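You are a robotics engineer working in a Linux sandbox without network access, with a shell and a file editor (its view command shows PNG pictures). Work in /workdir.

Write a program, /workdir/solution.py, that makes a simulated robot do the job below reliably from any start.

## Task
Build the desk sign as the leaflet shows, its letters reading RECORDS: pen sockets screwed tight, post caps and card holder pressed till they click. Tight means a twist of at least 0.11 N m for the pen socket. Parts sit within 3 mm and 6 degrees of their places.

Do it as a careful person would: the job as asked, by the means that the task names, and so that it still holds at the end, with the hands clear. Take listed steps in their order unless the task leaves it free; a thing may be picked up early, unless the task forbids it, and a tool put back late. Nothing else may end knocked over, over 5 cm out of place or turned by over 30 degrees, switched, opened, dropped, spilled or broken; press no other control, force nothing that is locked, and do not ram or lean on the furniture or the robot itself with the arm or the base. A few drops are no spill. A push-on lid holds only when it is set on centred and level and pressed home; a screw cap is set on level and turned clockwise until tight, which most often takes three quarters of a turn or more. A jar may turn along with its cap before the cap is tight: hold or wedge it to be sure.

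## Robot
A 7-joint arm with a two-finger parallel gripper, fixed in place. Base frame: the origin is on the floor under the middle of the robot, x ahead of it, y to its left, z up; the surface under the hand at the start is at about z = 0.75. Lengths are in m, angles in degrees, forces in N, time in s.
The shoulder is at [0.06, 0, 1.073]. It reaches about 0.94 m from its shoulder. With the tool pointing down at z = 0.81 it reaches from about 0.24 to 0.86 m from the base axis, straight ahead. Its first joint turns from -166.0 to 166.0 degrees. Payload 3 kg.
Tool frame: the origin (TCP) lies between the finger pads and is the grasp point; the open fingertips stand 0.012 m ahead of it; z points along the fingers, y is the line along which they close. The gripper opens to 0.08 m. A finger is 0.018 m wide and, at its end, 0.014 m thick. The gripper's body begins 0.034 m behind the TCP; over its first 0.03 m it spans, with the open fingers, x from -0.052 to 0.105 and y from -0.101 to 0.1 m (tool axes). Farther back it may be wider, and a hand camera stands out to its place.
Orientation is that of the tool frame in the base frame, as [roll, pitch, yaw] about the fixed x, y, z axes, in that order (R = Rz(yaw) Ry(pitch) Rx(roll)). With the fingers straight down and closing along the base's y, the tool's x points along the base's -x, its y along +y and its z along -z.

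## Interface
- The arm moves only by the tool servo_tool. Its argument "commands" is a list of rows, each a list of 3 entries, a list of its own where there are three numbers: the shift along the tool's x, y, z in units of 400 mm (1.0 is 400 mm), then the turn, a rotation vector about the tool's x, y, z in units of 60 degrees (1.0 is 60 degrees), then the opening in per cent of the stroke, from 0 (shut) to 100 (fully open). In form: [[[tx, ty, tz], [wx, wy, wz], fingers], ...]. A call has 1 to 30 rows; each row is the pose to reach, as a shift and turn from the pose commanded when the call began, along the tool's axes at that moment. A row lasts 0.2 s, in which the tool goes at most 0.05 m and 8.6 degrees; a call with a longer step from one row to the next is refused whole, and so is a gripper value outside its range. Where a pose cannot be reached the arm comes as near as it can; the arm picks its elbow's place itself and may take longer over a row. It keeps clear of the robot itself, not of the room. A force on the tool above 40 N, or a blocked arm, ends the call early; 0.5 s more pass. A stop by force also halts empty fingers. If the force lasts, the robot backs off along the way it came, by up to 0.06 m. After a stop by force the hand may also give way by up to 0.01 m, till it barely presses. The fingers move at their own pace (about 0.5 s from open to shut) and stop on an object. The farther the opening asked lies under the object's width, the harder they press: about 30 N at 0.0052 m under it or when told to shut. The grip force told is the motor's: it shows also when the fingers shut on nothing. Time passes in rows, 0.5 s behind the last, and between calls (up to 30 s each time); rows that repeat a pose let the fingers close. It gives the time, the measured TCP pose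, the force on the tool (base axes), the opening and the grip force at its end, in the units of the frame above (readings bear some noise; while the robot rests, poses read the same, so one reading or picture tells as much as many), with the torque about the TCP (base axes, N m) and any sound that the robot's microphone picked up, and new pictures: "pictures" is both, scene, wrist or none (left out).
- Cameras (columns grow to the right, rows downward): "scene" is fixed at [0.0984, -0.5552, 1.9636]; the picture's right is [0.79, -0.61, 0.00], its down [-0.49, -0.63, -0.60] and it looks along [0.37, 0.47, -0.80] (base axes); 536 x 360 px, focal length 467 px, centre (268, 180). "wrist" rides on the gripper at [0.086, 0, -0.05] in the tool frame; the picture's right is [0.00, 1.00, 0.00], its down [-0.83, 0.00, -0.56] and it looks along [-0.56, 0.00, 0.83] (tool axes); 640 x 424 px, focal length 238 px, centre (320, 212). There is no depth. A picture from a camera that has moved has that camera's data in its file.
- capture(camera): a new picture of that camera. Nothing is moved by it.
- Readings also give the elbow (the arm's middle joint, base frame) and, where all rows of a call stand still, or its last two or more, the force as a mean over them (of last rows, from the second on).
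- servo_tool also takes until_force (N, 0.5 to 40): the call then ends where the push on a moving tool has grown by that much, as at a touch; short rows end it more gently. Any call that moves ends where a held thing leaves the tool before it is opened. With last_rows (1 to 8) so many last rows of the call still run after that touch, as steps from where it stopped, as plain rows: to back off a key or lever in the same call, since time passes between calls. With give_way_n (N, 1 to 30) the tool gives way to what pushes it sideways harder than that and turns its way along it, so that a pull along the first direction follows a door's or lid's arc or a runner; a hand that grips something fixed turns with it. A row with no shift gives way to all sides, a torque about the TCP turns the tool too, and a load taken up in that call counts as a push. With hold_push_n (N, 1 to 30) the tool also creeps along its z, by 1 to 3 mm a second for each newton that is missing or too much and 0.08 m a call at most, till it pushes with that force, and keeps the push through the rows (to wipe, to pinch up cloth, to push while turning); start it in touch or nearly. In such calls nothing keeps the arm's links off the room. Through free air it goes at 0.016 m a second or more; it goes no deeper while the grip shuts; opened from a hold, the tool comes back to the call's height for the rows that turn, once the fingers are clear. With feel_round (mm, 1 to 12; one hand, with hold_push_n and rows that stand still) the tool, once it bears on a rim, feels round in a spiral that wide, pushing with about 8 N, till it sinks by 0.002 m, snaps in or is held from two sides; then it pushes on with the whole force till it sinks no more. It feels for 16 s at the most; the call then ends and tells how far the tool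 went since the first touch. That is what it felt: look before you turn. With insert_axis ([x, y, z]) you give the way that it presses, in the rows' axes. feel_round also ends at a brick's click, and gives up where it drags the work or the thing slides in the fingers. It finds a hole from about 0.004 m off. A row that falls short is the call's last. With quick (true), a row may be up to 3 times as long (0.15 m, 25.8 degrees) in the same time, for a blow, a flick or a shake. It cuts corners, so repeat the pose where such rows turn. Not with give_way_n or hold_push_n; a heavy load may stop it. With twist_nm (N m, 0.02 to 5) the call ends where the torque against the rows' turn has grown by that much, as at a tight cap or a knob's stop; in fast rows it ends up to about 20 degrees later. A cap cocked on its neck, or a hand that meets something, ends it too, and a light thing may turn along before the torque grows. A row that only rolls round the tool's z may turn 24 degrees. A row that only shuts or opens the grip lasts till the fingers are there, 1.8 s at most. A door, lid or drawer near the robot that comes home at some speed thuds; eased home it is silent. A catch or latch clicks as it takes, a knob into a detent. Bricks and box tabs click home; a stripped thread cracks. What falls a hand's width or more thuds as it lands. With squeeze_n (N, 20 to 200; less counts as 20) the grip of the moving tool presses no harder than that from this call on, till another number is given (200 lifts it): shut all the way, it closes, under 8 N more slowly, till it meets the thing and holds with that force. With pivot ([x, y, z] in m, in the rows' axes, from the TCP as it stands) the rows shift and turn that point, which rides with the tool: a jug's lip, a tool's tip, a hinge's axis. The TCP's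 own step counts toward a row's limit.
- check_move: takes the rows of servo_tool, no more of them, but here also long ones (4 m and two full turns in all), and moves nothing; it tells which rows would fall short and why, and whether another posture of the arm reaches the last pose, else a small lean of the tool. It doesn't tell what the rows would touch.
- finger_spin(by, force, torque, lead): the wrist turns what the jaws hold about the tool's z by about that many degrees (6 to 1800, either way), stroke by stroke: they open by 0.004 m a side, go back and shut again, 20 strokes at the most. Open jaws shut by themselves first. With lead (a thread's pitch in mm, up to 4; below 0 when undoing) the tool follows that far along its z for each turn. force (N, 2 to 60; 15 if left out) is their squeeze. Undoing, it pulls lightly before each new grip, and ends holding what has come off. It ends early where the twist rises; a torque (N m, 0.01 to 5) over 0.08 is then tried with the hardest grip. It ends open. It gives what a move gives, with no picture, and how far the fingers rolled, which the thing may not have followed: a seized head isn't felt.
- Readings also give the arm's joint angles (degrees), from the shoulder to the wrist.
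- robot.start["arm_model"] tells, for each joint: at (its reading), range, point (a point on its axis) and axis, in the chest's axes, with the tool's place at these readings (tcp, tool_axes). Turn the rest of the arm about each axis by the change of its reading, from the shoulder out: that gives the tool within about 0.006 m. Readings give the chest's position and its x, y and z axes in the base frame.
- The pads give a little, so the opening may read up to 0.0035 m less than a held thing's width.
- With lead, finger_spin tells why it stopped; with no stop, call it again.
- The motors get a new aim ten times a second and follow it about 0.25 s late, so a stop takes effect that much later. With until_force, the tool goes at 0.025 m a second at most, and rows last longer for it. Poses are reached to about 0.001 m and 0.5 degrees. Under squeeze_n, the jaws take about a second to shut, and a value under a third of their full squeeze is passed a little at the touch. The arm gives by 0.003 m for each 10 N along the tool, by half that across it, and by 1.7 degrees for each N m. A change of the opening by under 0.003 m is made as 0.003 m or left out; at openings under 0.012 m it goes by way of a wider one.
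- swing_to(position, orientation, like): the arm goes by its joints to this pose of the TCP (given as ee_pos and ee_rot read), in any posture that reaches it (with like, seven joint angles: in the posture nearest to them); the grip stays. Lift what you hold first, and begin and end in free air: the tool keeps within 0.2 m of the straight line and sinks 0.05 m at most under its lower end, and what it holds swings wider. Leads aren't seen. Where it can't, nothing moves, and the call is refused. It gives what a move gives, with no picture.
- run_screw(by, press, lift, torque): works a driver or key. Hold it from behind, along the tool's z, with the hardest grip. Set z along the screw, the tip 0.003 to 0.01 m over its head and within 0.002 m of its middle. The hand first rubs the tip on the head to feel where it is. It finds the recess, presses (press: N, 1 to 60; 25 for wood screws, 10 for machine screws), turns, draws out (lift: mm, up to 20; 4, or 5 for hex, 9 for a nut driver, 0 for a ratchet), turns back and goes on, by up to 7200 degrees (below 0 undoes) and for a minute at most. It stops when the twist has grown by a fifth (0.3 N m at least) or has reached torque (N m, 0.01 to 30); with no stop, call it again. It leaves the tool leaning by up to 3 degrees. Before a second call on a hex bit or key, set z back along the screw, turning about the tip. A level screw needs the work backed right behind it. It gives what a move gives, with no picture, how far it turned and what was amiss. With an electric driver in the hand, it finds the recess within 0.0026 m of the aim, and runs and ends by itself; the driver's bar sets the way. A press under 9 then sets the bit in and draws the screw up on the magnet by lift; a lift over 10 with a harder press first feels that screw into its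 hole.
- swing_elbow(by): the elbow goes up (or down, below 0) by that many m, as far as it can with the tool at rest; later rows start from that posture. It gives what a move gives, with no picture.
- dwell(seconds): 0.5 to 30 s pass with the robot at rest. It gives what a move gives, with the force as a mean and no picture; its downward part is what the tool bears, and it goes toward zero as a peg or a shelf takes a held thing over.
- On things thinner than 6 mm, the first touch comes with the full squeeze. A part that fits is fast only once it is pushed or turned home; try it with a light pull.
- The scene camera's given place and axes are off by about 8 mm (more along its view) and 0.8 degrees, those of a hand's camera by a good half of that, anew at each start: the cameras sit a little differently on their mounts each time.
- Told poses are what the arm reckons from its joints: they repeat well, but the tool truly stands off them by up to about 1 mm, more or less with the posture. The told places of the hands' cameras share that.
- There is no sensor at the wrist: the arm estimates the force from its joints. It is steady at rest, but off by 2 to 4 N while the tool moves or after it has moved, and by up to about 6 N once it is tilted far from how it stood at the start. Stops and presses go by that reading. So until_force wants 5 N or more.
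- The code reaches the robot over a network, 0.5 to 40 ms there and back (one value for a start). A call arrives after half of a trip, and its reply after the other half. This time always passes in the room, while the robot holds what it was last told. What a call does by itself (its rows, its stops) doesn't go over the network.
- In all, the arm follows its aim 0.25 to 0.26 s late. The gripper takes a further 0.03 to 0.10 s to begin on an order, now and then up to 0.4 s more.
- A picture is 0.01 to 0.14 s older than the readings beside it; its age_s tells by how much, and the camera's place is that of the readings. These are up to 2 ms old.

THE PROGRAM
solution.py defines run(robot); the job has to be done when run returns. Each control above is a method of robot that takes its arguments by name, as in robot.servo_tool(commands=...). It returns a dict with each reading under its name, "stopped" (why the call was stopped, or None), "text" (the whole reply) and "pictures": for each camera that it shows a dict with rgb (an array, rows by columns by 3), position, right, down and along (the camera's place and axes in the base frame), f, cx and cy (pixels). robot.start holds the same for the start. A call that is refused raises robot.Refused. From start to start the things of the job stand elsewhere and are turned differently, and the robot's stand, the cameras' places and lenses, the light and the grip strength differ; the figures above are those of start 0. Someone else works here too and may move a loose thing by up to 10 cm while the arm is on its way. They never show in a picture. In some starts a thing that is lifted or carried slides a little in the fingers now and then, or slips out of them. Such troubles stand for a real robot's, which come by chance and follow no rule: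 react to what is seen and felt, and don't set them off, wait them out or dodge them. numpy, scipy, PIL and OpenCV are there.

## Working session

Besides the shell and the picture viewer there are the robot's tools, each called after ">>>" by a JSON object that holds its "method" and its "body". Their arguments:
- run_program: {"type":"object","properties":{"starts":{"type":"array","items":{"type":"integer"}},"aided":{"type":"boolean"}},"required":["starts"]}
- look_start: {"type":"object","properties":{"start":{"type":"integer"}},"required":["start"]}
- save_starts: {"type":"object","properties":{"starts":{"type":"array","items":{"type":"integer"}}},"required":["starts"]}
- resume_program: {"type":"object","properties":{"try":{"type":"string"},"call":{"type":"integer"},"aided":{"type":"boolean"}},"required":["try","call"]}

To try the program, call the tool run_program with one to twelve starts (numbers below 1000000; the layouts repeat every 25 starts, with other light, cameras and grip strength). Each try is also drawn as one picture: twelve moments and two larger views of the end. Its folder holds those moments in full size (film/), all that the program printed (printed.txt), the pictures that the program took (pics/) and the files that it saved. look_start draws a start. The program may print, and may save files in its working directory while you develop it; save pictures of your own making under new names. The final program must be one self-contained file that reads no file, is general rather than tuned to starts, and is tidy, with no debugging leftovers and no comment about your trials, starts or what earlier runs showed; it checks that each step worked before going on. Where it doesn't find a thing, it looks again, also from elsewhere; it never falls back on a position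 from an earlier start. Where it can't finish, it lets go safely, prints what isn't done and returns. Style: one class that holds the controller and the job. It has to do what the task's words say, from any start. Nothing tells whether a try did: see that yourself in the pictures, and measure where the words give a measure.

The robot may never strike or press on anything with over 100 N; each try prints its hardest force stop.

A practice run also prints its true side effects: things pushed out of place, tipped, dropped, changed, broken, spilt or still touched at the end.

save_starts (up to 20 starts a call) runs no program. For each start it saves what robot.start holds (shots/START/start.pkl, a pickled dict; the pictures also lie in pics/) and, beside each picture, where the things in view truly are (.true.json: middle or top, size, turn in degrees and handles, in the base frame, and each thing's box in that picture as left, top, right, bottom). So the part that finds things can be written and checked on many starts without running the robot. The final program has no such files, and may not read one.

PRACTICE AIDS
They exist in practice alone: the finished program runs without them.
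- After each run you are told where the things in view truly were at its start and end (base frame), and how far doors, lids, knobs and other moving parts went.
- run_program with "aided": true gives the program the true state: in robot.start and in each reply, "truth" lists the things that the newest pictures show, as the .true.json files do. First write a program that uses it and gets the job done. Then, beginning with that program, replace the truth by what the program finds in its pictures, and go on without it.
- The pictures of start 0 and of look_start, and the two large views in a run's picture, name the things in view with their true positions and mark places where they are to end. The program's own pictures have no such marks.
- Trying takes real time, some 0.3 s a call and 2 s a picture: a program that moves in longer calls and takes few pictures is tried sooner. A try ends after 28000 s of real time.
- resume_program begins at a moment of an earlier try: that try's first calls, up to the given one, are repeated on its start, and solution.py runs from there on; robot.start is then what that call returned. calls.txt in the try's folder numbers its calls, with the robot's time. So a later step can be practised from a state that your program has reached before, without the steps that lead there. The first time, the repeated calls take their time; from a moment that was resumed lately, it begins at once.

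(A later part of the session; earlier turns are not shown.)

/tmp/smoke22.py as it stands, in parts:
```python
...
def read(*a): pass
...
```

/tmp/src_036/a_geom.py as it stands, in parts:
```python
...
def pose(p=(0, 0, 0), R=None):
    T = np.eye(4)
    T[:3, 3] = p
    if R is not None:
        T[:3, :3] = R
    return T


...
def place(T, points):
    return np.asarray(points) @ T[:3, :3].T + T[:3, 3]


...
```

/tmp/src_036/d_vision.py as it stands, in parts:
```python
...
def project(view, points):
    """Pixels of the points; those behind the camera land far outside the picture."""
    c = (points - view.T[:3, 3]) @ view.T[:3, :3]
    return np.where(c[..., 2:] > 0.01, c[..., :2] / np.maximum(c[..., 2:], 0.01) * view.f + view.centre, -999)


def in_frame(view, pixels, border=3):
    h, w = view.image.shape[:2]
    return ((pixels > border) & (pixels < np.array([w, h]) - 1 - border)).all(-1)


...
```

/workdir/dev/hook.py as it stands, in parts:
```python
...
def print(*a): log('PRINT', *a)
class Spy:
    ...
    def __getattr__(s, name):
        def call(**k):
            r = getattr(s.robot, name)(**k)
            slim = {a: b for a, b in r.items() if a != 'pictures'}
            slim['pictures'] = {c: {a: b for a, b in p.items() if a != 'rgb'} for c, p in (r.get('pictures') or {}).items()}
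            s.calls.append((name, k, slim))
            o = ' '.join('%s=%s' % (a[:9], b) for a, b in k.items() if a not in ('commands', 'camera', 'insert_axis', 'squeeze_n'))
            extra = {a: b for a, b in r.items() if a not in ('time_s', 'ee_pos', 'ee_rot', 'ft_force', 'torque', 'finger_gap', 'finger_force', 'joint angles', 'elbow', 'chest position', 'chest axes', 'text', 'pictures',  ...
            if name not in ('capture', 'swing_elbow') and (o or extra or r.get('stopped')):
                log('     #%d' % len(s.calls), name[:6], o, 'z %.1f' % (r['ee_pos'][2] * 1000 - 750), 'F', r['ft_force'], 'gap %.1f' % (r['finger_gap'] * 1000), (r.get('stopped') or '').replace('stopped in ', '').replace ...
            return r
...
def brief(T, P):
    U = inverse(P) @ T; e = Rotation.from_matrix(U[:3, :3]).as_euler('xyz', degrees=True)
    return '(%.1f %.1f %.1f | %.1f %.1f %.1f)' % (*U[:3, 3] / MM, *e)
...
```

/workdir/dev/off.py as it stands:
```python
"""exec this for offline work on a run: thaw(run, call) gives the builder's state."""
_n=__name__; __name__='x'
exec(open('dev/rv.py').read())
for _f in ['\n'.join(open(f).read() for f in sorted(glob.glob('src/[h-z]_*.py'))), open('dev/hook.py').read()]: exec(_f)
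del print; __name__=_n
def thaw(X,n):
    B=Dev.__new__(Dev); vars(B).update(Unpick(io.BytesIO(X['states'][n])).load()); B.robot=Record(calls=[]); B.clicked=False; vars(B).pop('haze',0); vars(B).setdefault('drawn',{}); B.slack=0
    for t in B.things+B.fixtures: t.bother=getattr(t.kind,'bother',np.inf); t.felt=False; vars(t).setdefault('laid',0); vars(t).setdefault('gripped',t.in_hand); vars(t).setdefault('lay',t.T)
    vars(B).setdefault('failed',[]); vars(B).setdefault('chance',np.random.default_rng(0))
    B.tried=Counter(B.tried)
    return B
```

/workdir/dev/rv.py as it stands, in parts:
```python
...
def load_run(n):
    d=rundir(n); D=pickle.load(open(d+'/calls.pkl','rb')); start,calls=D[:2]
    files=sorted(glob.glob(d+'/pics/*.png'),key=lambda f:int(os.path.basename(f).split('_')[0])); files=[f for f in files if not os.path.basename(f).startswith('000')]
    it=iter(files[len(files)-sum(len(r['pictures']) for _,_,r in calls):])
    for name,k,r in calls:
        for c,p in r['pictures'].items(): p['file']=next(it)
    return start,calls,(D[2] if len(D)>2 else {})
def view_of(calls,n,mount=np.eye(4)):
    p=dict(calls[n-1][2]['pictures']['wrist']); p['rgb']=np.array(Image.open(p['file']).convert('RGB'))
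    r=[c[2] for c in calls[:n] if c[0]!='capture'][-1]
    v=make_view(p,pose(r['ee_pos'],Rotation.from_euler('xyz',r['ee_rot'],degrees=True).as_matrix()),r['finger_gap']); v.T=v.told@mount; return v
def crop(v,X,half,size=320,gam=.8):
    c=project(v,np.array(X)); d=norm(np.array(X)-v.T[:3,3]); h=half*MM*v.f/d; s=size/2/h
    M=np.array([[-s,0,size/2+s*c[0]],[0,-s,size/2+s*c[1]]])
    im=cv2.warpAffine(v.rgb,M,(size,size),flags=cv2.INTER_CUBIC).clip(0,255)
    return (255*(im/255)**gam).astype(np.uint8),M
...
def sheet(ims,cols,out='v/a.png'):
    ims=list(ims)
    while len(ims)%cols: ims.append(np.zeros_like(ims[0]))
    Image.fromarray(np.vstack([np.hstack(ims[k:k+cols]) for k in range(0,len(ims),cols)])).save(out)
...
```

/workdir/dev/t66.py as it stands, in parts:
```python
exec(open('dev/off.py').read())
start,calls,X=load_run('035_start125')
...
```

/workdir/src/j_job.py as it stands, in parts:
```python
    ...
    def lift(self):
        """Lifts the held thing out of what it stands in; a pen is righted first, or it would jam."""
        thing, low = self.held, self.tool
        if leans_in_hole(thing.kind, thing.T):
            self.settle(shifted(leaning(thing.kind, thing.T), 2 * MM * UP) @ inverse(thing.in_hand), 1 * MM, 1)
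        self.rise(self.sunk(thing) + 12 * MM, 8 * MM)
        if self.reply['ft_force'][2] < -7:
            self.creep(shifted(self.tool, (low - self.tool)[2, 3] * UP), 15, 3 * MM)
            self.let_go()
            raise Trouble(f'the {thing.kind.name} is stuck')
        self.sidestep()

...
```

```bash
cd /workdir; for s in 0 5 7 11 18 20; do echo "== $s"; sed -n '/  LAY /,$p' runs/038_start$s/log.txt | grep  "PRINT\|FOUND\|TAKE\|LAY\|SLIDE\|STANDUP" | cut -c1-135 | head -14; done; for s in 3 9 13 14 15 17; do echo "== $s"; sed -n '/  LAY /,$p' runs/038_start$s/log.txt | grep  "PRINT\|FOUND.*name\|TAKE\|LAY \|SLIDE" | cut -c1-95 | head -9; done
```

```text
== 0
== 5
  LAY #109 56 66 (-58.8 67.6 135.3 | 0.2 0.0 0.0)
PRINT LAID FLAT
  FOUND #121 name plate 0.89 (-79.1 83.7 2.5 | 90.0 0.0 178.7)
  STANDUP #121 (-79.5 83.7 2.5 | 90.0 0.0 178.7) [ 1.7 -0.8]
PRINT there is no room to take the name plate
  FOUND #130 name plate 0.76 (-79.2 83.8 2.5 | 90.0 -0.0 178.6)
  STANDUP #130 (-79.7 84.1 2.5 | 90.0 0.0 178.7) [ 2.2 -1.3]
PRINT there is no room to take the name plate
  FOUND #139 name plate 0.80 (-79.5 83.5 2.5 | 90.0 -0.0 178.6)
  STANDUP #139 (-80.0 83.7 2.5 | 90.0 0.0 178.6) [ 2.2 -1.3]
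PRINT there is no room to take the name plate
  FOUND #150 name plate 0.79 (-79.4 83.7 2.5 | 90.0 -0.0 178.6)
  STANDUP #150 (-79.7 84.1 2.5 | 90.0 0.0 178.6) [ 2.  -1.3]
PRINT there is no room to take the name plate
== 7
  LAY #308 66 91 (132.9 -28.4 135.8 | -0.1 -0.2 29.2)
PRINT LAID FLAT
PRINT no name plate is to be seen
PRINT no name plate is to be seen
PRINT no name plate is to be seen
PRINT no name plate is to be seen
PRINT seated ['post', 'post']
== 11
  LAY #103 43 66 (-142.9 83.5 135.0 | -0.1 0.0 0.3)
PRINT LAID FLAT
  FOUND #114 name plate 0.83 (-94.1 87.9 8.1 | 100.1 -0.2 179.9)
  STANDUP #114 (-93.6 146.9 -2.4 | -79.9 -0.2 179.8) [ 0.9 -0.6]
PRINT there is no room to take the name plate
  FOUND #124 name plate 0.88 (-94.7 87.2 2.5 | 90.0 -0.0 179.9)
  STANDUP #124 (-93.6 147.3 2.5 | -90.0 -0.0 179.7) [ 1.4 -1.3]
PRINT there is no room to take the name plate
  FOUND #133 name plate 0.87 (-94.7 87.5 2.5 | 90.0 -0.0 179.9)
  STANDUP #133 (-93.5 147.1 2.5 | -90.0 -0.0 179.6) [ 1.4 -1.3]
PRINT there is no room to take the name plate
  FOUND #142 name plate 0.86 (-94.4 87.3 2.5 | 90.0 -0.0 180.0)
  STANDUP #142 (-93.5 147.3 2.5 | -90.0 -0.0 179.8) [ 1.5 -1.3]
PRINT there is no room to take the name plate
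== 18
  LAY #103 46 66 (-122.7 79.1 134.8 | -0.1 -0.1 -0.2)
PRINT LAID FLAT
  FOUND #115 name plate 0.91 (-98.7 84.8 2.0 | 89.2 -0.1 -178.9)
  STANDUP #115 (-98.9 84.9 2.0 | 89.2 -0.1 -179.0) [ 1.5 -0.8]
PRINT there is no room to take the name plate
  FOUND #124 name plate 0.65 (-99.6 83.5 2.5 | 90.0 -0.0 179.8)
  STANDUP #124 (-99.8 83.7 2.5 | 90.0 -0.0 179.8) [ 0.8 -1.3]
PRINT there is no room to take the name plate
  FOUND #133 name plate 0.65 (-99.8 83.5 2.5 | 90.0 -0.0 179.8)
  STANDUP #133 (-99.8 83.6 2.5 | 90.0 -0.0 179.7) [ 0.7 -1.3]
PRINT there is no room to take the name plate
  FOUND #143 name plate 0.48 (-99.7 92.6 2.5 | 90.0 -0.0 -179.7)
  STANDUP #146 (-98.4 85.3 2.5 | 90.0 -0.0 -178.7) [-0.5 -1.7]
PRINT there is no room to take the name plate
== 20
  LAY #98 23 66 (-274.5 109.1 135.4 | 0.2 -0.1 -1.2)
PRINT LAID FLAT
PRINT no name plate is to be seen
  FOUND #197 name plate 0.45 (-263.6 101.2 54.7 | 125.7 50.0 -44.1)
PRINT the name plate is not where it was
PRINT no name plate is to be seen
PRINT no name plate is to be seen
PRINT no name plate is to be seen
PRINT no name plate is to be seen
PRINT seated ['post', 'post']
== 3
  LAY #99 4 66 (-324.2 116.3 61.0 | 0.1 -0.1 0.3)
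PRINT LAID FLAT
  FOUND #108 name plate 0.81 (-326.1 60.9 16.5 | 90.0 0.0 179.9)
  TAKE #108 post cap None (-205.9 38.1 14.0 | -0.0 0.0 125.0) tool (-205.9 38.1 33.0 | -180.0 0
  TAKE #127 post cap None (-211.1 -17.2 14.0 | -0.0 0.0 119.9) tool (-211.1 -17.2 33.0 | 180.0 
  TAKE #145 post cap None (-120.0 99.8 -0.0 | 0.0 -0.0 0.1) tool (-120.0 102.9 18.6 | -180.0 -1
  TAKE #161 name plate None (-326.0 120.9 16.5 | 90.0 -0.0 -0.1) tool (-326.1 90.9 27.2 | -180.
PRINT seated ['post', 'post', 'name plate']
== 9
  LAY #101 10 66 (-323.9 115.7 101.9 | 0.1 -0.1 -0.0)
PRINT LAID FLAT
  FOUND #113 name plate 0.84 (-324.5 112.7 16.1 | 87.5 0.1 179.6)
  TAKE #113 name plate None (-324.5 112.7 16.9 | 90.0 0.0 179.6) tool (-324.3 142.7 27.6 | 180.
PRINT seated ['post', 'post', 'name plate']
== 13
  LAY #108 0 66 (-325.0 115.3 35.4 | 0.0 0.0 0.2)
PRINT LAID FLAT
  FOUND #120 name plate 0.87 (-323.6 115.6 8.0 | 0.0 0.0 0.2)
  TAKE #120 name plate   (-323.6 115.6 8.0 | 0.0 0.0 0.2) tool (-302.6 115.6 42.0 | -180.0 0.0 
PRINT seated ['post', 'post', 'name plate']
== 14
  LAY #101 20 66 (-292.3 109.7 135.4 | -0.1 0.0 -0.3)
PRINT LAID FLAT
  FOUND #113 name plate 0.58 (-293.3 56.4 16.5 | 90.0 0.0 170.9)
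  TAKE #113 post cap None (-200.3 -16.7 14.0 | 0.0 0.0 118.7) tool (-200.3 -16.7 33.0 | -180.0 
  TAKE #133 name plate None (-283.8 115.7 16.5 | 90.0 -0.0 -9.1) tool (-288.5 86.1 27.2 | 180.0
PRINT the name plate slipped out
  FOUND #154 name plate 0.71 (-229.6 32.7 16.5 | 90.0 0.0 -151.2)
  TAKE #154 name plate None (-258.5 85.3 16.5 | 90.0 -0.0 28.8) tool (-244.1 59.0 27.2 | -180.0
PRINT seated ['post', 'post', 'name plate']
== 15
  LAY #121 9 66 (-328.1 111.6 94.4 | -0.1 -0.1 -1.0)
PRINT LAID FLAT
  FOUND #133 name plate 0.48 (-330.9 110.8 8.0 | 0.0 0.0 -0.7)
  TAKE #143 name plate   (-336.8 110.8 8.0 | 0.0 0.0 -1.5) tool (-315.8 110.3 42.0 | -180.0 0.0
PRINT seated ['post', 'post', 'name plate']
== 17
  LAY #100 26 66 (-252.1 103.0 135.1 | -0.3 -0.0 -0.0)
PRINT LAID FLAT
  FOUND #112 name plate 0.84 (-255.8 105.9 13.1 | 0.7 0.1 179.9)
  TAKE #112 name plate   (-255.8 105.9 13.1 | 0.7 0.1 179.9) tool (-234.9 106.5 65.1 | 179.3 -0
PRINT seated ['post', 'post', 'name plate']
```

```bash
cd /workdir && python - <<'E'
import glob,cv2,numpy as np
ims=[]
for s in (0,5,7,11,18,20):
    fs=sorted(glob.glob(f'runs/038_start{s}/pics/*wrist.png'),key=lambda f:int(f.split('/')[-1].split('_')[0]))
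    print(s,len(fs),fs[-1], sorted(glob.glob(f'runs/038_start{s}/film/*'))[-3:])
E
sed -n 1,60p src/c_parts.py
```

```text
0 76 runs/038_start0/pics/284_wrist.png ['runs/038_start0/film/09_297s.png', 'runs/038_start0/film/10_375s.png', 'runs/038_start0/film/11_427s.png']
5 62 runs/038_start5/pics/241_wrist.png ['runs/038_start5/film/09_249s.png', 'runs/038_start5/film/10_295s.png', 'runs/038_start5/film/11_338s.png']
7 142 runs/038_start7/pics/535_wrist.png ['runs/038_start7/film/09_539s.png', 'runs/038_start7/film/10_708s.png', 'runs/038_start7/film/11_866s.png']
11 49 runs/038_start11/pics/194_wrist.png ['runs/038_start11/film/09_206s.png', 'runs/038_start11/film/10_229s.png', 'runs/038_start11/film/11_264s.png']
18 66 runs/038_start18/pics/245_wrist.png ['runs/038_start18/film/09_247s.png', 'runs/038_start18/film/10_294s.png', 'runs/038_start18/film/11_341s.png']
20 128 runs/038_start20/pics/418_wrist.png ['runs/038_start20/film/09_428s.png', 'runs/038_start20/film/10_535s.png', 'runs/038_start20/film/11_661s.png']

# ---------------------------------------------------------------- the things
# Sizes are in mm. A thing's frame has its origin under its middle, z up and y to its back.

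DESK = 0.75
NO_BOXES = np.zeros((0, 4, 4))
SAME = np.eye(4)[None]


def make_shape(edges, boxes, hides_itself=False, round=False, pivot=None, **more):
    boxes = np.vstack(boxes)
    ends = corners(boxes)
    centre = (ends.min(0) + ends.max(0)) / 2
    return Record(edges=np.vstack(edges), boxes=boxes, hides_itself=hides_itself, round=round, centre=centre,
                  pivot=centre if pivot is None else pivot, size=np.ptp(ends, axis=0), **more)


PLINTH_TOP, TRAY_TOP = 24, 14
SLOTS = [(40 * k, -60) for k in range(-3, 4)]
STUDS = [(76, -6), (130, -6)]
POST_HOLES = [(-89.5, 58), (89.5, 58)]
POT_SEAT, HOLDER_SEAT, INKPOT_SEAT = (-126, -6), (-51, -6), (20, -6)

PLINTH = make_shape(
    [recess(rectangle(27, 17, *slot), 14, 22) for slot in SLOTS]
    + [recess(rectangle(19.4, 19.4, *hole), 8, 22) for hole in POST_HOLES]
    + [recess(outline, 16, 22) for outline in (
        circle(37, *POT_SEAT), rectangle(51, 31.2, *HOLDER_SEAT), rectangle(32, 25.1, *INKPOT_SEAT))]
    + [moved_edges(at(*stud), prism(circle(6.2), PLINTH_TOP, 32.3)[::2]) for stud in STUDS],
    [block(320, 160, 0, PLINTH_TOP)] + [block(6, 6, 0, 33, at(*stud)) for stud in STUDS])

LETTER_TRAY = make_shape([prism(rectangle(260, 240), 0, TRAY_TOP, 4)], [block(260, 240, 0, TRAY_TOP)])
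FITTINGS_TRAY = make_shape(
    [LETTER_TRAY.edges, prism(rectangle(109, 29, -65, 85), TRAY_TOP, 32, 4),
     prism(rectangle(109, 29, 70, 85), TRAY_TOP, 50, 4)],
    [LETTER_TRAY.boxes, block(110, 30, 0, 32, at(-65, 85)), block(110, 30, 0, 50, at(70, 85))], True)

SLOPE = turn('x', 52.5)
LEAFLET = make_shape(
    [moved_edges(SLOPE, edge_rows([*a, 4], [*b, 4], UP, UP, HOLLOW, -out, 4))
     for a, b, out, _ in sides(rectangle(425, 320, 0, 162))],
    [box((-214, 214), (0, 335), (-200, 5), SLOPE)], core=box((-170, 170), (0, 335), (-200, 5), SLOPE))

# Seen from the plinth: the desk, and the room that the hand leaves to what else stands on it.
SURROUNDINGS = np.vstack([
    box((-1500, 1500), (-500, 900), (-100, 0)), box((0, 400), (0, 470), (0, 100), at(494, -55, 0, -5)),
    box((-900, -520), (150, 420), (0, 90)), box((-900, 900), (360, 900), (0, 330))])


def spins(step):
    return np.array([turn('z', angle) for angle in range(0, 360, step)])


def with_flip(poses, height):
    """The poses, and the same with the part end over end."""
    return np.vstack([poses, poses @ at(z=height) @ turn('x', 180)])


def jaw_faces(width, breadth, low, high, heights, frame=np.eye(4), cost=0.0):
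    """Two faces to grip, width apart along the frame's y; the heights are where on them."""
```

```bash
cd /workdir && for s in 0 7; do echo "== $s"; grep  "PRINT\|FOUND\|TAKE\|LAY\|SLIDE\|STANDUP\|SURVEY\|FORGET" runs/038_start$s/log.txt | cut -c1-175 | head -34; done
```

```text
== 0
SURVEY #49 plinth [0.635  0.0606 0.75  ] -89.48 letter:0.72 d pack:0.71 letter:0.63 post:0.54 letter:0.54 letter:0.53 post:0.49 ed pen:0.48 letter:0.46  plate:0.38 ue pen:0.35
  TAKE #49 post   (-364.1 65.5 8.0 | 0.0 -0.0 -1.2) tool (-364.1 65.5 69.0 | -180.0 -0.0 -1.2) open 24 cost 0.1 home cpu 41
  TAKE #68 post   (-419.3 65.3 8.0 | 0.0 -0.0 -0.5) tool (-419.3 65.3 69.0 | -180.0 -0.0 -0.5) open 24 cost 0.3 home cpu 41
  TAKE #88 name plate   (-324.1 117.9 8.0 | 0.0 -0.0 0.1) tool (-303.1 117.9 42.0 | -180.0 -0.0 0.1) open 11 cost 0.3 home cpu 42
  FORGET #99 name plate (-323.9 118.3 96.3 | 0.1 0.1 -0.0)
PRINT the name plate slipped out
  FORGET #109 letter (-349.8 153.6 -0.0 | 0.0 0.0 169.4)
  FOUND #109 letter 0.72 (-347.3 177.9 8.0 | 90.0 0.0 -179.0)
  FOUND #109 name plate 0.58 (-324.6 115.7 2.5 | 90.0 0.0 179.7)
  STANDUP #119 (-326.5 113.4 2.5 | 90.0 0.0 179.9) [0. 0.]
  FORGET #119 name plate (-324.3 115.6 2.5 | 90.0 0.0 179.8)
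PRINT the name plate cannot be read
  FOUND #127 name plate 0.62 (-323.7 115.7 2.5 | 90.0 0.0 179.7)
  STANDUP #138 (-324.8 113.8 2.5 | 90.0 0.0 -180.0) [0. 0.]
  FORGET #138 name plate (-322.5 115.9 2.5 | 90.0 0.0 179.9)
PRINT the name plate cannot be read
  FOUND #147 name plate 0.61 (-323.5 115.8 2.5 | 90.0 0.0 179.6)
  STANDUP #158 (-325.6 113.9 2.5 | 90.0 0.0 180.0) [0. 0.]
  FORGET #158 name plate (-323.4 115.9 2.5 | 90.0 0.0 179.9)
PRINT the name plate cannot be read
  FOUND #200 name plate 0.45 (-322.5 120.7 16.6 | 109.1 -1.0 -175.2)
  STANDUP #210 (-322.0 116.2 16.6 | 109.1 -1.0 -177.1) [-1.9 -2.2]
  TAKE #210 post cap None (-216.1 32.5 14.0 | 0.0 0.0 165.6) tool (-216.1 32.5 33.0 | 180.0 -0.0 -14.4) open 31 cost 5.3 aside cpu 67
  FORGET #221 post cap (-120.9 -180.3 48.5 | 0.1 0.0 164.6)
PRINT the post cap slipped out
  STANDUP #223 (-322.0 116.2 16.6 | 109.1 -1.0 -177.1) [-1.9 -2.2]
  FORGET #223 name plate (-321.3 119.3 16.6 | 109.1 -1.0 -177.7)
PRINT there is no room to take the name plate
  FOUND #232 name plate 0.66 (-320.8 115.6 2.5 | 90.0 0.0 179.9)
  STANDUP #243 (-323.4 111.6 2.5 | 90.0 0.0 -179.2) [0. 0.]
  FORGET #243 name plate (-319.6 115.4 2.5 | 90.0 0.0 -179.6)
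PRINT the name plate cannot be read
PRINT seated ['post', 'post']
== 7
SURVEY #47 plinth [0.5849 0.0102 0.75  ] -89.79 d pack:0.82 letter:0.73 letter:0.72 post:0.70 ue pen:0.70 ed pen:0.64 letter:0.64 post:0.63 letter:0.61 letter:0.60 letter:0.57
  TAKE #47 post   (-419.8 64.3 8.0 | 0.0 0.0 -1.2) tool (-419.8 64.3 69.0 | -180.0 0.0 -1.2) open 24 cost 0.1 home cpu 25
  TAKE #71 post   (-365.0 64.0 8.0 | 0.0 0.0 -0.2) tool (-364.9 64.0 69.0 | -180.0 0.0 -0.2) open 24 cost 0.1 home cpu 26
  FORGET #80 post (-171.0 61.7 138.6 | 0.0 -0.3 -77.3)
PRINT the post slipped out
  FOUND #91 post 0.67 (-201.2 124.4 8.5 | 89.8 -3.2 90.9)
  TAKE #98 letter None (-277.5 -140.1 -0.0 | -0.0 -0.0 101.3) tool (-277.5 -140.1 37.0 | 180.0 15.0 101.3) open 22 cost 3.3 aside cpu 39
  SLIDE #116 tray (-325.4 16.0 -0.0 | 0.0 0.0 -0.1) by [  -0. -120.   -0.] tool (-325.4 36.0 26.0 | -180.0 0.0 -90.2) cost 25.0
  SLIDE #126 post (-194.0 124.7 8.5 | 89.8 -3.2 90.9) by [-80.  -1.  -0.] tool (-150.0 125.3 30.3 | -180.0 0.0 -90.2) cost 18.6
  TAKE #136 post   (-273.6 122.8 8.5 | 89.8 -3.2 90.7) tool (-249.7 122.4 20.2 | -176.7 -15.2 -0.2) open 24 cost 12.1 aside cpu 61
  TAKE #154 post   (368.5 -148.6 9.0 | 90.0 -0.0 44.6) tool (403.6 -184.2 19.4 | -180.0 30.0 -45.4) open 24 cost 7.2 aside cpu 62
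  TAKE #176 post   (397.8 -180.2 -0.0 | 0.0 0.0 -148.7) tool (397.8 -180.2 61.0 | 180.0 -0.0 31.3) open 24 cost 0.1 home cpu 63
  FORGET #179 post (397.8 -180.2 -0.0 | 0.0 0.0 -148.7)
PRINT the post is not where it was
  FOUND #188 post 0.73 (408.7 -192.2 8.6 | 89.4 -1.8 -148.4)
  TAKE #196 post   (408.1 -191.7 8.6 | 89.4 -1.8 -148.0) tool (385.0 -154.3 17.1 | 178.2 0.6 -58.0) open 24 cost 11.1 aside cpu 80
  TAKE #211 post   (368.7 -210.8 9.0 | 47.2 -90.0 177.6) tool (404.2 -175.6 19.4 | 180.0 30.0 44.8) open 24 cost 6.9 aside cpu 81
PRINT the post is the other way round
  TAKE #220 post   (369.7 -209.9 9.0 | 90.0 0.0 134.8) tool (429.3 -150.7 19.4 | -180.0 -30.0 -135.2) open 24 cost 7.3 aside cpu 81
  TAKE #238 post   (399.5 -180.8 -0.0 | 0.0 0.0 -158.4) tool (399.5 -180.8 61.0 | -180.0 0.0 -158.4) open 24 cost 0.1 home cpu 82
  TAKE #257 name plate   (-325.0 -2.1 8.0 | 0.0 0.0 -0.4) tool (-304.0 -2.3 42.0 | -180.0 0.0 -0.4) open 11 cost 0.3 home cpu 82
  FORGET #265 name plate (-318.1 -2.1 8.0 | 0.0 0.0 -0.3)
PRINT the fingers did not close on the name plate
  FOUND #275 name plate 0.68 (-357.4 64.1 2.5 | 90.0 0.0 -177.4)
  STANDUP #275 (-357.9 68.9 2.5 | 90.0 0.0 -178.0) [ 2.2 -1. ]
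  TAKE #275 name plate None (-357.4 64.1 2.5 | 90.0 0.0 -177.4) tool (-358.7 94.0 13.2 | 180.0 -0.0 2.6) open 66 cost 4.8 aside cpu 84
  STANDUP #292 (-196.1 0.1 2.1 | 56.0 0.0 89.7) [ 3.4 -2.2]
  LAY #308 66 91 (132.9 -28.4 135.8 | -0.1 -0.2 29.2)
  FORGET #309 name plate (132.9 -28.4 135.8 | -0.1 -0.2 29.2)
PRINT LAID FLAT
PRINT no name plate is to be seen
PRINT no name plate is to be seen
PRINT no name plate is to be seen
PRINT no name plate is to be seen
```

```bash
cd /workdir && sed -n '/TAKE #154/,/FORGET #179/p;/TAKE #257/,/did not close/p' runs/038_start7/log.txt | cut -c1-190; echo; sed -n '/TAKE #88/,/slipped/p' runs/038_start0/log.txt | cut -c1-190; python dev/rv.py 038_start7 full=1 dots=0 174 179 260 263
```

```text
  TAKE #154 post   (368.5 -148.6 9.0 | 90.0 -0.0 44.6) tool (403.6 -184.2 19.4 | -180.0 30.0 -45.4) open 24 cost 7.2 aside cpu 62
   refit #157 post 0.84 (368.6 -148.9 9.0 | 90.0 -0.0 44.7) [0.1 -0.2 -0.0 | 0.0 0.0 0.1] [0.8 0. ]
     #159 servo_ until_for=9 z 18.8 F [-1.2, 2.3, -0.5] gap 32.4  
   refit #160 post 0.61 (369.3 -148.4 9.0 | 90.0 -0.0 44.2) [0.4 0.2 -0.0 | 0.0 0.0 -0.5] [0.7 0. ]
     #167 servo_ until_for=9 z 63.1 F [1.2, 0.7, 0.3] gap 17.5  
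   hold #168 0.74 [3.4 -0.2 7.7 | -0.2 10.2 -0.1]
     #170 servo_ until_for=9 z 67.4 F [0.0, 0.0, -0.7] gap 17.5  
   hold #171 0.87 [0.1 0.0 0.1 | -0.0 0.4 -0.0]
     #172 servo_ until_for=9 z 60.7 F [-0.6, 1.4, -0.1] gap 17.5  
     #173 servo_ until_for=6 z 52.7 F [-1.3, 0.1, 0.0] gap 17.5 row 16: touch 
   refit #176 post 0.42 (397.8 -180.2 -0.0 | 0.0 0.0 -148.7) [-2.5 -0.1 -0.0 | -0.0 -0.0 1.5] [1.5 0. ]
STEP #176 3 post  
  TAKE #176 post   (397.8 -180.2 -0.0 | 0.0 0.0 -148.7) tool (397.8 -180.2 61.0 | 180.0 -0.0 31.3) open 24 cost 0.1 home cpu 63
   refit #179 post 0.23 (397.8 -180.2 -0.0 | 0.0 0.0 -148.7) [0.0 0.0 0.0 | 0.0 0.0 0.0] [1.5 0. ]
  FORGET #179 post (397.8 -180.2 -0.0 | 0.0 0.0 -148.7)
  TAKE #257 name plate   (-325.0 -2.1 8.0 | 0.0 0.0 -0.4) tool (-304.0 -2.3 42.0 | -180.0 0.0 -0.4) open 11 cost 0.3 home cpu 82
   refit #261 name plate 0.44 (-318.1 -2.1 8.0 | 0.0 0.0 -0.3) [7.0 0.0 0.0 | -0.0 0.0 0.1] [ 0.7 -0.4]
     #263 servo_ until_for=9 z 42.3 F [-1.3, 0.1, -1.2] gap 19.1  
   refit #264 name plate 0.28 (-318.1 -2.1 8.0 | 0.0 0.0 -0.3) [0.0 0.0 0.0 | 0.0 0.0 0.0] [ 0.7 -0.4]
  FORGET #265 name plate (-318.1 -2.1 8.0 | 0.0 0.0 -0.3)
PRINT the fingers did not close on the name plate

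  TAKE #88 name plate   (-324.1 117.9 8.0 | 0.0 -0.0 0.1) tool (-303.1 117.9 42.0 | -180.0 -0.0 0.1) open 11 cost 0.3 home cpu 42
   refit #92 name plate 0.72 (-324.0 118.0 8.0 | 0.0 -0.0 -0.1) [0.0 0.2 -0.0 | 0.0 -0.0 -0.2] [ 0.5 -0.5]
     #94 servo_ until_for=9 z 43.0 F [-0.6, 0.0, 0.8] gap 19.1  
   refit #95 name plate 0.67 (-323.3 117.9 8.0 | 0.0 -0.0 -0.1) [0.7 -0.2 0.0 | -0.0 0.0 0.0] [ 0.5 -0.5]
     #99 servo_  z 129.4 F [-0.8, -0.7, -1.5] gap 0.0 row 4: the held thing left the tool 
  FORGET #99 name plate (-323.9 118.3 96.3 | 0.1 0.1 -0.0)
PRINT the name plate slipped out
```

```bash
cd /workdir && cat dev/rv.py | cut -c1-220 | tail -30; python dev/rv.py 038_start7 full=1 dots=0 176 179 261 264
```

```text
    it=iter(files[len(files)-sum(len(r['pictures']) for _,_,r in calls):])
    for name,k,r in calls:
        for c,p in r['pictures'].items(): p['file']=next(it)
    return start,calls,(D[2] if len(D)>2 else {})
def view_of(calls,n,mount=np.eye(4)):
    p=dict(calls[n-1][2]['pictures']['wrist']); p['rgb']=np.array(Image.open(p['file']).convert('RGB'))
    r=[c[2] for c in calls[:n] if c[0]!='capture'][-1]
    v=make_view(p,pose(r['ee_pos'],Rotation.from_euler('xyz',r['ee_rot'],degrees=True).as_matrix()),r['finger_gap']); v.T=v.told@mount; return v
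def crop(v,X,half,size=320,gam=.8):
    c=project(v,np.array(X)); d=norm(np.array(X)-v.T[:3,3]); h=half*MM*v.f/d; s=size/2/h
    M=np.array([[-s,0,size/2+s*c[0]],[0,-s,size/2+s*c[1]]])
    im=cv2.warpAffine(v.rgb,M,(size,size),flags=cv2.INTER_CUBIC).clip(0,255)
    return (255*(im/255)**gam).astype(np.uint8),M
def dots(im,M,sh,T,v,col=(255,0,255),blockers=NO_BOXES):
    for p in edges_in_view(sh,T,v,blockers).pixels: cv2.circle(im,tuple(np.round(M@[*p,1]).astype(int).tolist()),1 if len(im)>330 else 0,col,-1)
def sheet(ims,cols,out='v/a.png'):
    ims=list(ims)
    while len(ims)%cols: ims.append(np.zeros_like(ims[0]))
    Image.fromarray(np.vstack([np.hstack(ims[k:k+cols]) for k in range(0,len(ims),cols)])).save(out)
if __name__=='__main__':
    start,calls,X=load_run(sys.argv[1]); a=sys.argv[2:]; o=dict(x.split('=') for x in a if '=' in x); ims=[]
    size=int(o.get('size',320))
    for n in [int(x) for x in a if '=' not in x]:
        n=next(k for k in range(n,len(calls)+1) if 'wrist' in calls[k-1][2]['pictures'])
        v=view_of(calls,n,X.get('mount',np.eye(4))); tr=[t for t in X.get('trace',[]) if t[0]==n]
        if o.get('full'): im=np.ascontiguousarray(v.rgb[::-1,::-1]); M=np.array([[-1,0,639],[0,-1,423.]])
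        else: im,M=crop(v,place(tr[0][2],KIND[tr[0][1]].centre) if tr and tr[0][1] in KIND else v.tool[:3,3],float(o.get('half',50)),size)
        for _,name,T in tr*int(o.get('dots',1)): dots(im,M,KIND.get(name,PLINTH),T,v,(255,0,255) if name in KIND else (0,255,0))
        cv2.putText(im,str(n),(2,12),0,.45,(0,255,255)); ims.append(im)
    sheet(ims,min(len(ims),int(o.get('cols',2 if o.get('full') else 1280//size))))
```

View /workdir/v/a.png

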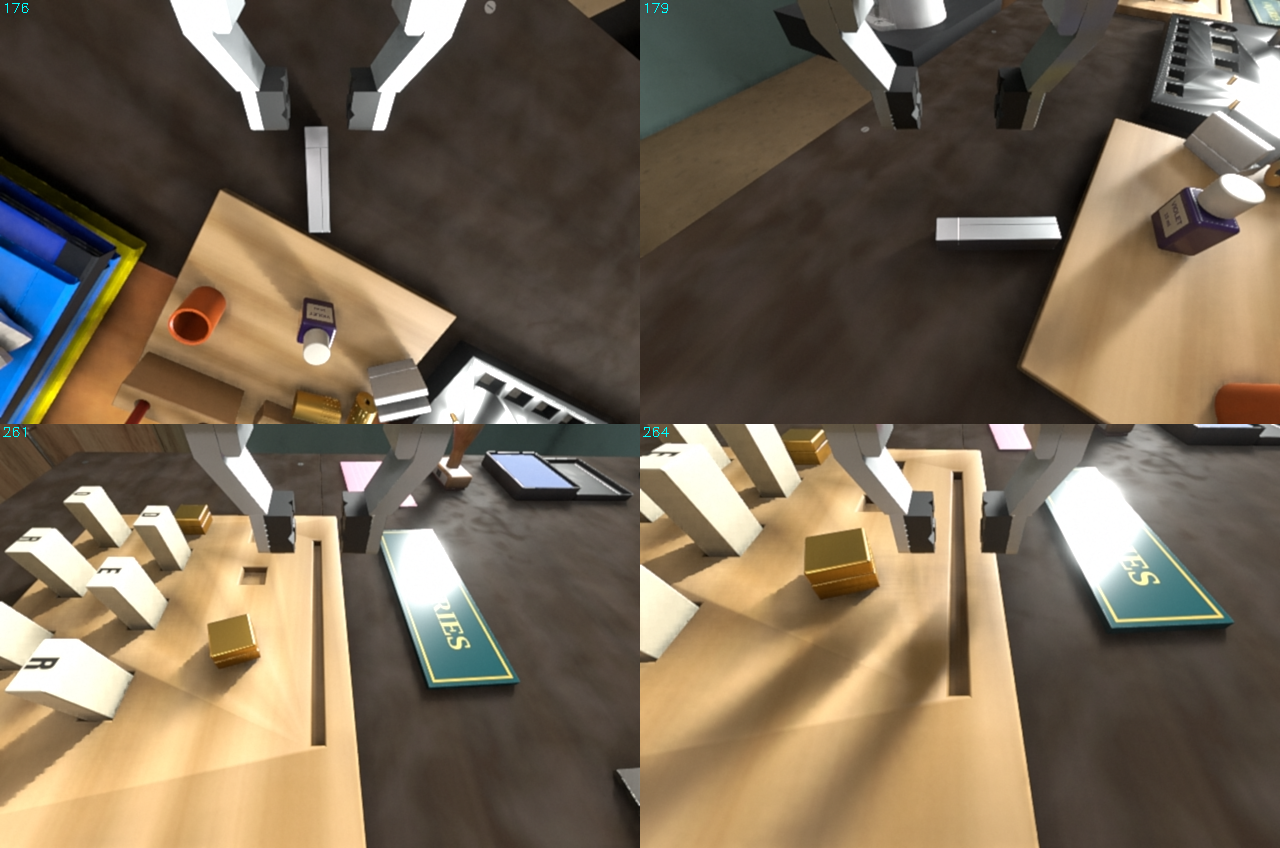

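```bash
cd /workdir && sed -n '/FOUND #91/,/TAKE #154/p' runs/038_start7/log.txt | cut -c1-170; python dev/rv.py 038_start7 full=1 dots=0 101 125 129 139
```

```text
  FOUND #91 post 0.67 (-201.2 124.4 8.5 | 89.8 -3.2 90.9)
  SEEK #91 post 1 -> 0
   refit #94 post 0.73 (-109.7 126.2 8.8 | -90.2 -3.2 91.1) [3.6 0.3 0.0 | 0.0 -0.0 0.3] [0. 0.]
   refit #98 post 0.79 (-106.1 126.0 8.8 | -90.2 -3.2 90.9) [3.6 0.0 0.0 | -0.0 0.0 -0.2] [0.7 0. ]
  TAKE #98 letter None (-277.5 -140.1 -0.0 | -0.0 -0.0 101.3) tool (-277.5 -140.1 37.0 | 180.0 15.0 101.3) open 22 cost 3.3 aside cpu 39
   refit #101 letter 0.94 (-277.6 -140.2 -0.0 | -0.0 -0.0 101.5) [-0.1 -0.1 -0.0 | 0.0 0.0 0.2] [4.2 1.8]
     #103 servo_ until_for=9 z 36.9 F [-0.8, 0.0, 0.8] gap 29.9  
   refit #104 letter 0.84 (-277.8 -139.3 -0.0 | -0.0 -0.0 101.5) [-0.2 0.9 -0.0 | 0.0 0.0 -0.0] [4.2 1.8]
     #110 servo_ until_for=9 z 51.3 F [-1.0, 0.3, -1.1] gap 16.1  
   hold #111 0.93 [0.1 0.2 0.4 | -0.3 0.7 0.1]
     #112 servo_ until_for=9 z 43.3 F [-1.2, 1.7, 1.0] gap 16.1  
     #113 servo_ until_for=6 z 37.3 F [-0.6, 0.9, 1.1] gap 16.1 row 15: touch 
   refit #116 letter 0.92 (-0.1 99.8 -0.0 | 0.0 0.0 -104.5) [0.1 -0.5 0.0 | -0.0 0.0 0.7] [5.5 2.4]
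STEP #116 3 post  
  SLIDE #116 tray (-325.4 16.0 -0.0 | 0.0 0.0 -0.1) by [  -0. -120.   -0.] tool (-325.4 36.0 26.0 | -180.0 0.0 -90.2) cost 25.0
     #120 servo_ until_for=5 z 25.9 F [-0.5, -1.2, 0.2] gap 79.6 row 20: touch 
     #121 servo_ hold_push=22 z 25.9 F [-9.6, -6.9, 21.8] gap 79.8  
     #122 servo_ hold_push=22 z 26.2 F [2.8, -0.2, 23.4] gap 79.8  
   follow #126 tray 0.64 [-0.7 2.5 -0.0 | 0.0 0.0 -0.3]
STEP #126 3 post  
  SLIDE #126 post (-194.0 124.7 8.5 | 89.8 -3.2 90.9) by [-80.  -1.  -0.] tool (-150.0 125.3 30.3 | -180.0 0.0 -90.2) cost 18.6
   refit #129 post 0.91 (-193.9 124.3 8.5 | 89.8 -3.2 90.7) [0.1 -0.6 0.0 | -0.0 -0.0 -0.2] [0.7 0. ]
     #131 servo_ until_for=5 z 30.3 F [-0.4, 0.6, -0.3] gap 0.0 row 20: touch 
     #132 servo_ hold_push=7 z 30.2 F [-3.3, 0.0, 7.4] gap 0.0  
     #133 servo_ hold_push=7 z 30.1 F [-1.4, -3.4, 6.8] gap 0.0  
   refit #136 post 0.89 (-273.6 122.8 8.5 | 89.8 -3.2 90.7) [0.3 -0.3 0.0 | -0.0 -0.0 -0.0] [0.7 0. ]
STEP #136 3 post  
  TAKE #136 post   (-273.6 122.8 8.5 | 89.8 -3.2 90.7) tool (-249.7 122.4 20.2 | -176.7 -15.2 -0.2) open 24 cost 12.1 aside cpu 61
   refit #139 post 0.79 (-273.2 123.2 8.5 | 89.8 -3.2 90.7) [0.4 0.4 0.0 | -0.0 -0.0 0.1] [0.7 0. ]
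     #141 servo_ until_for=9 z 20.3 F [-0.1, -0.5, 2.6] gap 32.0  
   refit #142 post 0.76 (-273.5 123.2 8.5 | 89.8 -3.2 90.7) [-0.2 0.1 0.0 | -0.0 -0.0 -0.0] [0.7 0. ]
     #148 servo_ until_for=9 z 34.7 F [-0.3, -1.0, -1.6] gap 17.5  
   hold #149 0.75 [0.1 -0.0 0.2 | -0.2 -0.1 0.0]
     #150 servo_ until_for=9 z 27.4 F [0.5, -1.9, -1.1] gap 17.5  
     #151 servo_ until_for=6 z 20.7 F [-0.8, 0.1, 1.1] gap 17.5 row 12: touch 
   refit #154 post 0.80 (368.5 -148.6 9.0 | 90.0 -0.0 44.6) [-0.8 0.4 0.0 | -0.0 -0.0 -0.2] [0.7 0. ]
STEP #154 3 post  
  TAKE #154 post   (368.5 -148.6 9.0 | 90.0 -0.0 44.6) tool (403.6 -184.2 19.4 | -180.0 30.0 -45.4) open 24 cost 7.2 aside cpu 62
```

View /workdir/v/a.png

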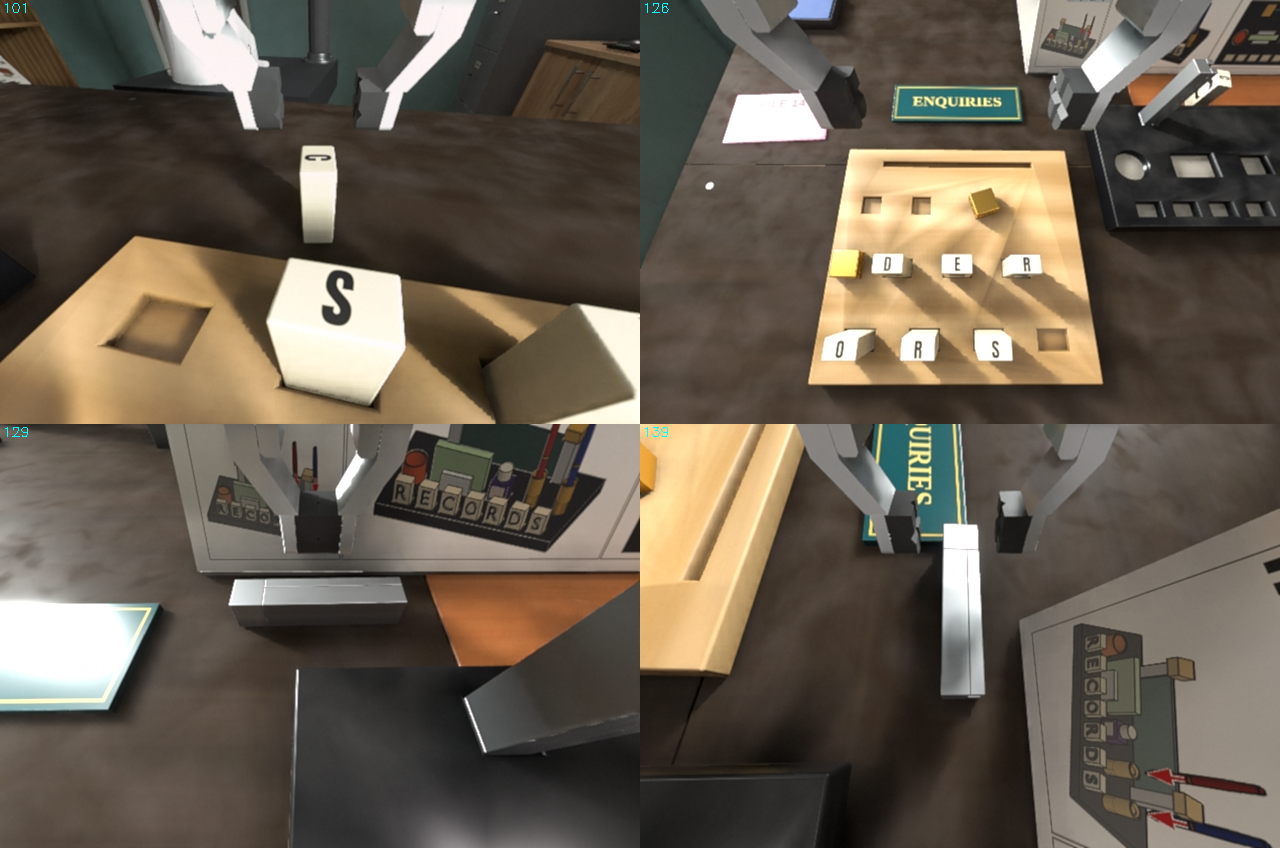

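```bash
cd /workdir && cat > /tmp/d3.py <<'E'
exec(open('dev/off.py').read())
start,calls,X=load_run('038_start7'); P=X['plinth']; ims=[]
c=place(P,np.array([-.325,.116,.04]))
for n in range(60,127):
    if 'wrist' in calls[n-1][2]['pictures']:
        v=view_of(calls,n,X['mount'])
        if in_frame(v,project(v,c)):
            im,_=crop(v,c,130,250); cv2.putText(im,str(n),(2,12),0,.45,(0,255,255)); ims.append(im)
sheet(ims[-10:],5)
for n in range(116,127):
    name,k,r=calls[n-1]
    if name!='capture': print(n,name,r['time_s'],brief(pose(r['ee_pos'],Rotation.from_euler('xyz',r['ee_rot'],degrees=True).as_matrix()),P),r['ft_force'],r.get('heard'),np.round(r['joint angles']))
E
OMP_NUM_THREADS=1 python /tmp/d3.py; ls runs/038_start7/film; grep -l "SLIDE.*tray (-3" runs/0[23]*/log.txt
```

```text
117 servo_tool 228.3 (-326.3 36.2 117.4 | -179.6 0.2 -90.3) [-0.9, -0.6, 0.3] None [ 24.  33.   8. 104.  -6.  44.  35.]
118 servo_tool 229.5 (-325.5 35.9 50.9 | -180.0 -0.2 -90.3) [-0.9, -2.0, 0.3] None [ 25.  40.   7. 102.  -7.  38.  35.]
119 servo_tool 230.4 (-325.9 36.1 40.6 | -180.0 -0.2 -90.3) [-1.7, 0.2, 0.4] None [ 25.  41.   7. 102.  -7.  37.  36.]
120 servo_tool 234.8 (-325.5 35.8 25.9 | -180.0 0.1 -90.0) [-0.5, -1.2, 0.2] None [ 25.  43.   6. 102.  -8.  36.  36.]
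121 servo_tool 236.6 (-325.5 35.9 25.9 | -180.0 0.1 -90.0) [-9.6, -6.9, 21.8] None [ 25.  43.   6. 102.  -8.  36.  36.]
122 servo_tool 241.1 (-326.9 -79.5 26.2 | -180.0 0.4 -90.0) [2.8, -0.2, 23.4] None [ 30.  32.   6. 124.  -8.  24.  43.]
123 servo_tool 242.0 (-325.5 -83.1 26.0 | -180.0 0.1 -90.0) [3.6, -0.4, 1.9] None [ 30.  31.   6. 125.  -8.  24.  43.]
124 servo_tool 243.3 (-325.3 -84.3 75.2 | 179.9 0.3 -90.0) [-0.9, -1.0, -0.1] None [ 29.  24.   8. 127.  -7.  29.  42.]
125 servo_tool 245.5 (-325.4 -73.8 189.3 | 179.9 -15.0 -89.9) [-0.2, 0.1, -0.5] None [ 24.  18.  11. 113.   6.  62.  31.]
00_0s.png
01_28s.png
02_58s.png
03_107s.png
04_153s.png
05_200s.png
06_277s.png
07_346s.png
08_435s.png
09_539s.png
10_708s.png
11_866s.png
runs/022_start0/log.txt
runs/025_start25/log.txt
runs/028_start50/log.txt
runs/031_start93/log.txt
runs/032_start112/log.txt
runs/032_start75/log.txt
runs/033_start100/log.txt
runs/034_start150/log.txt
runs/038_start7/log.txt
```

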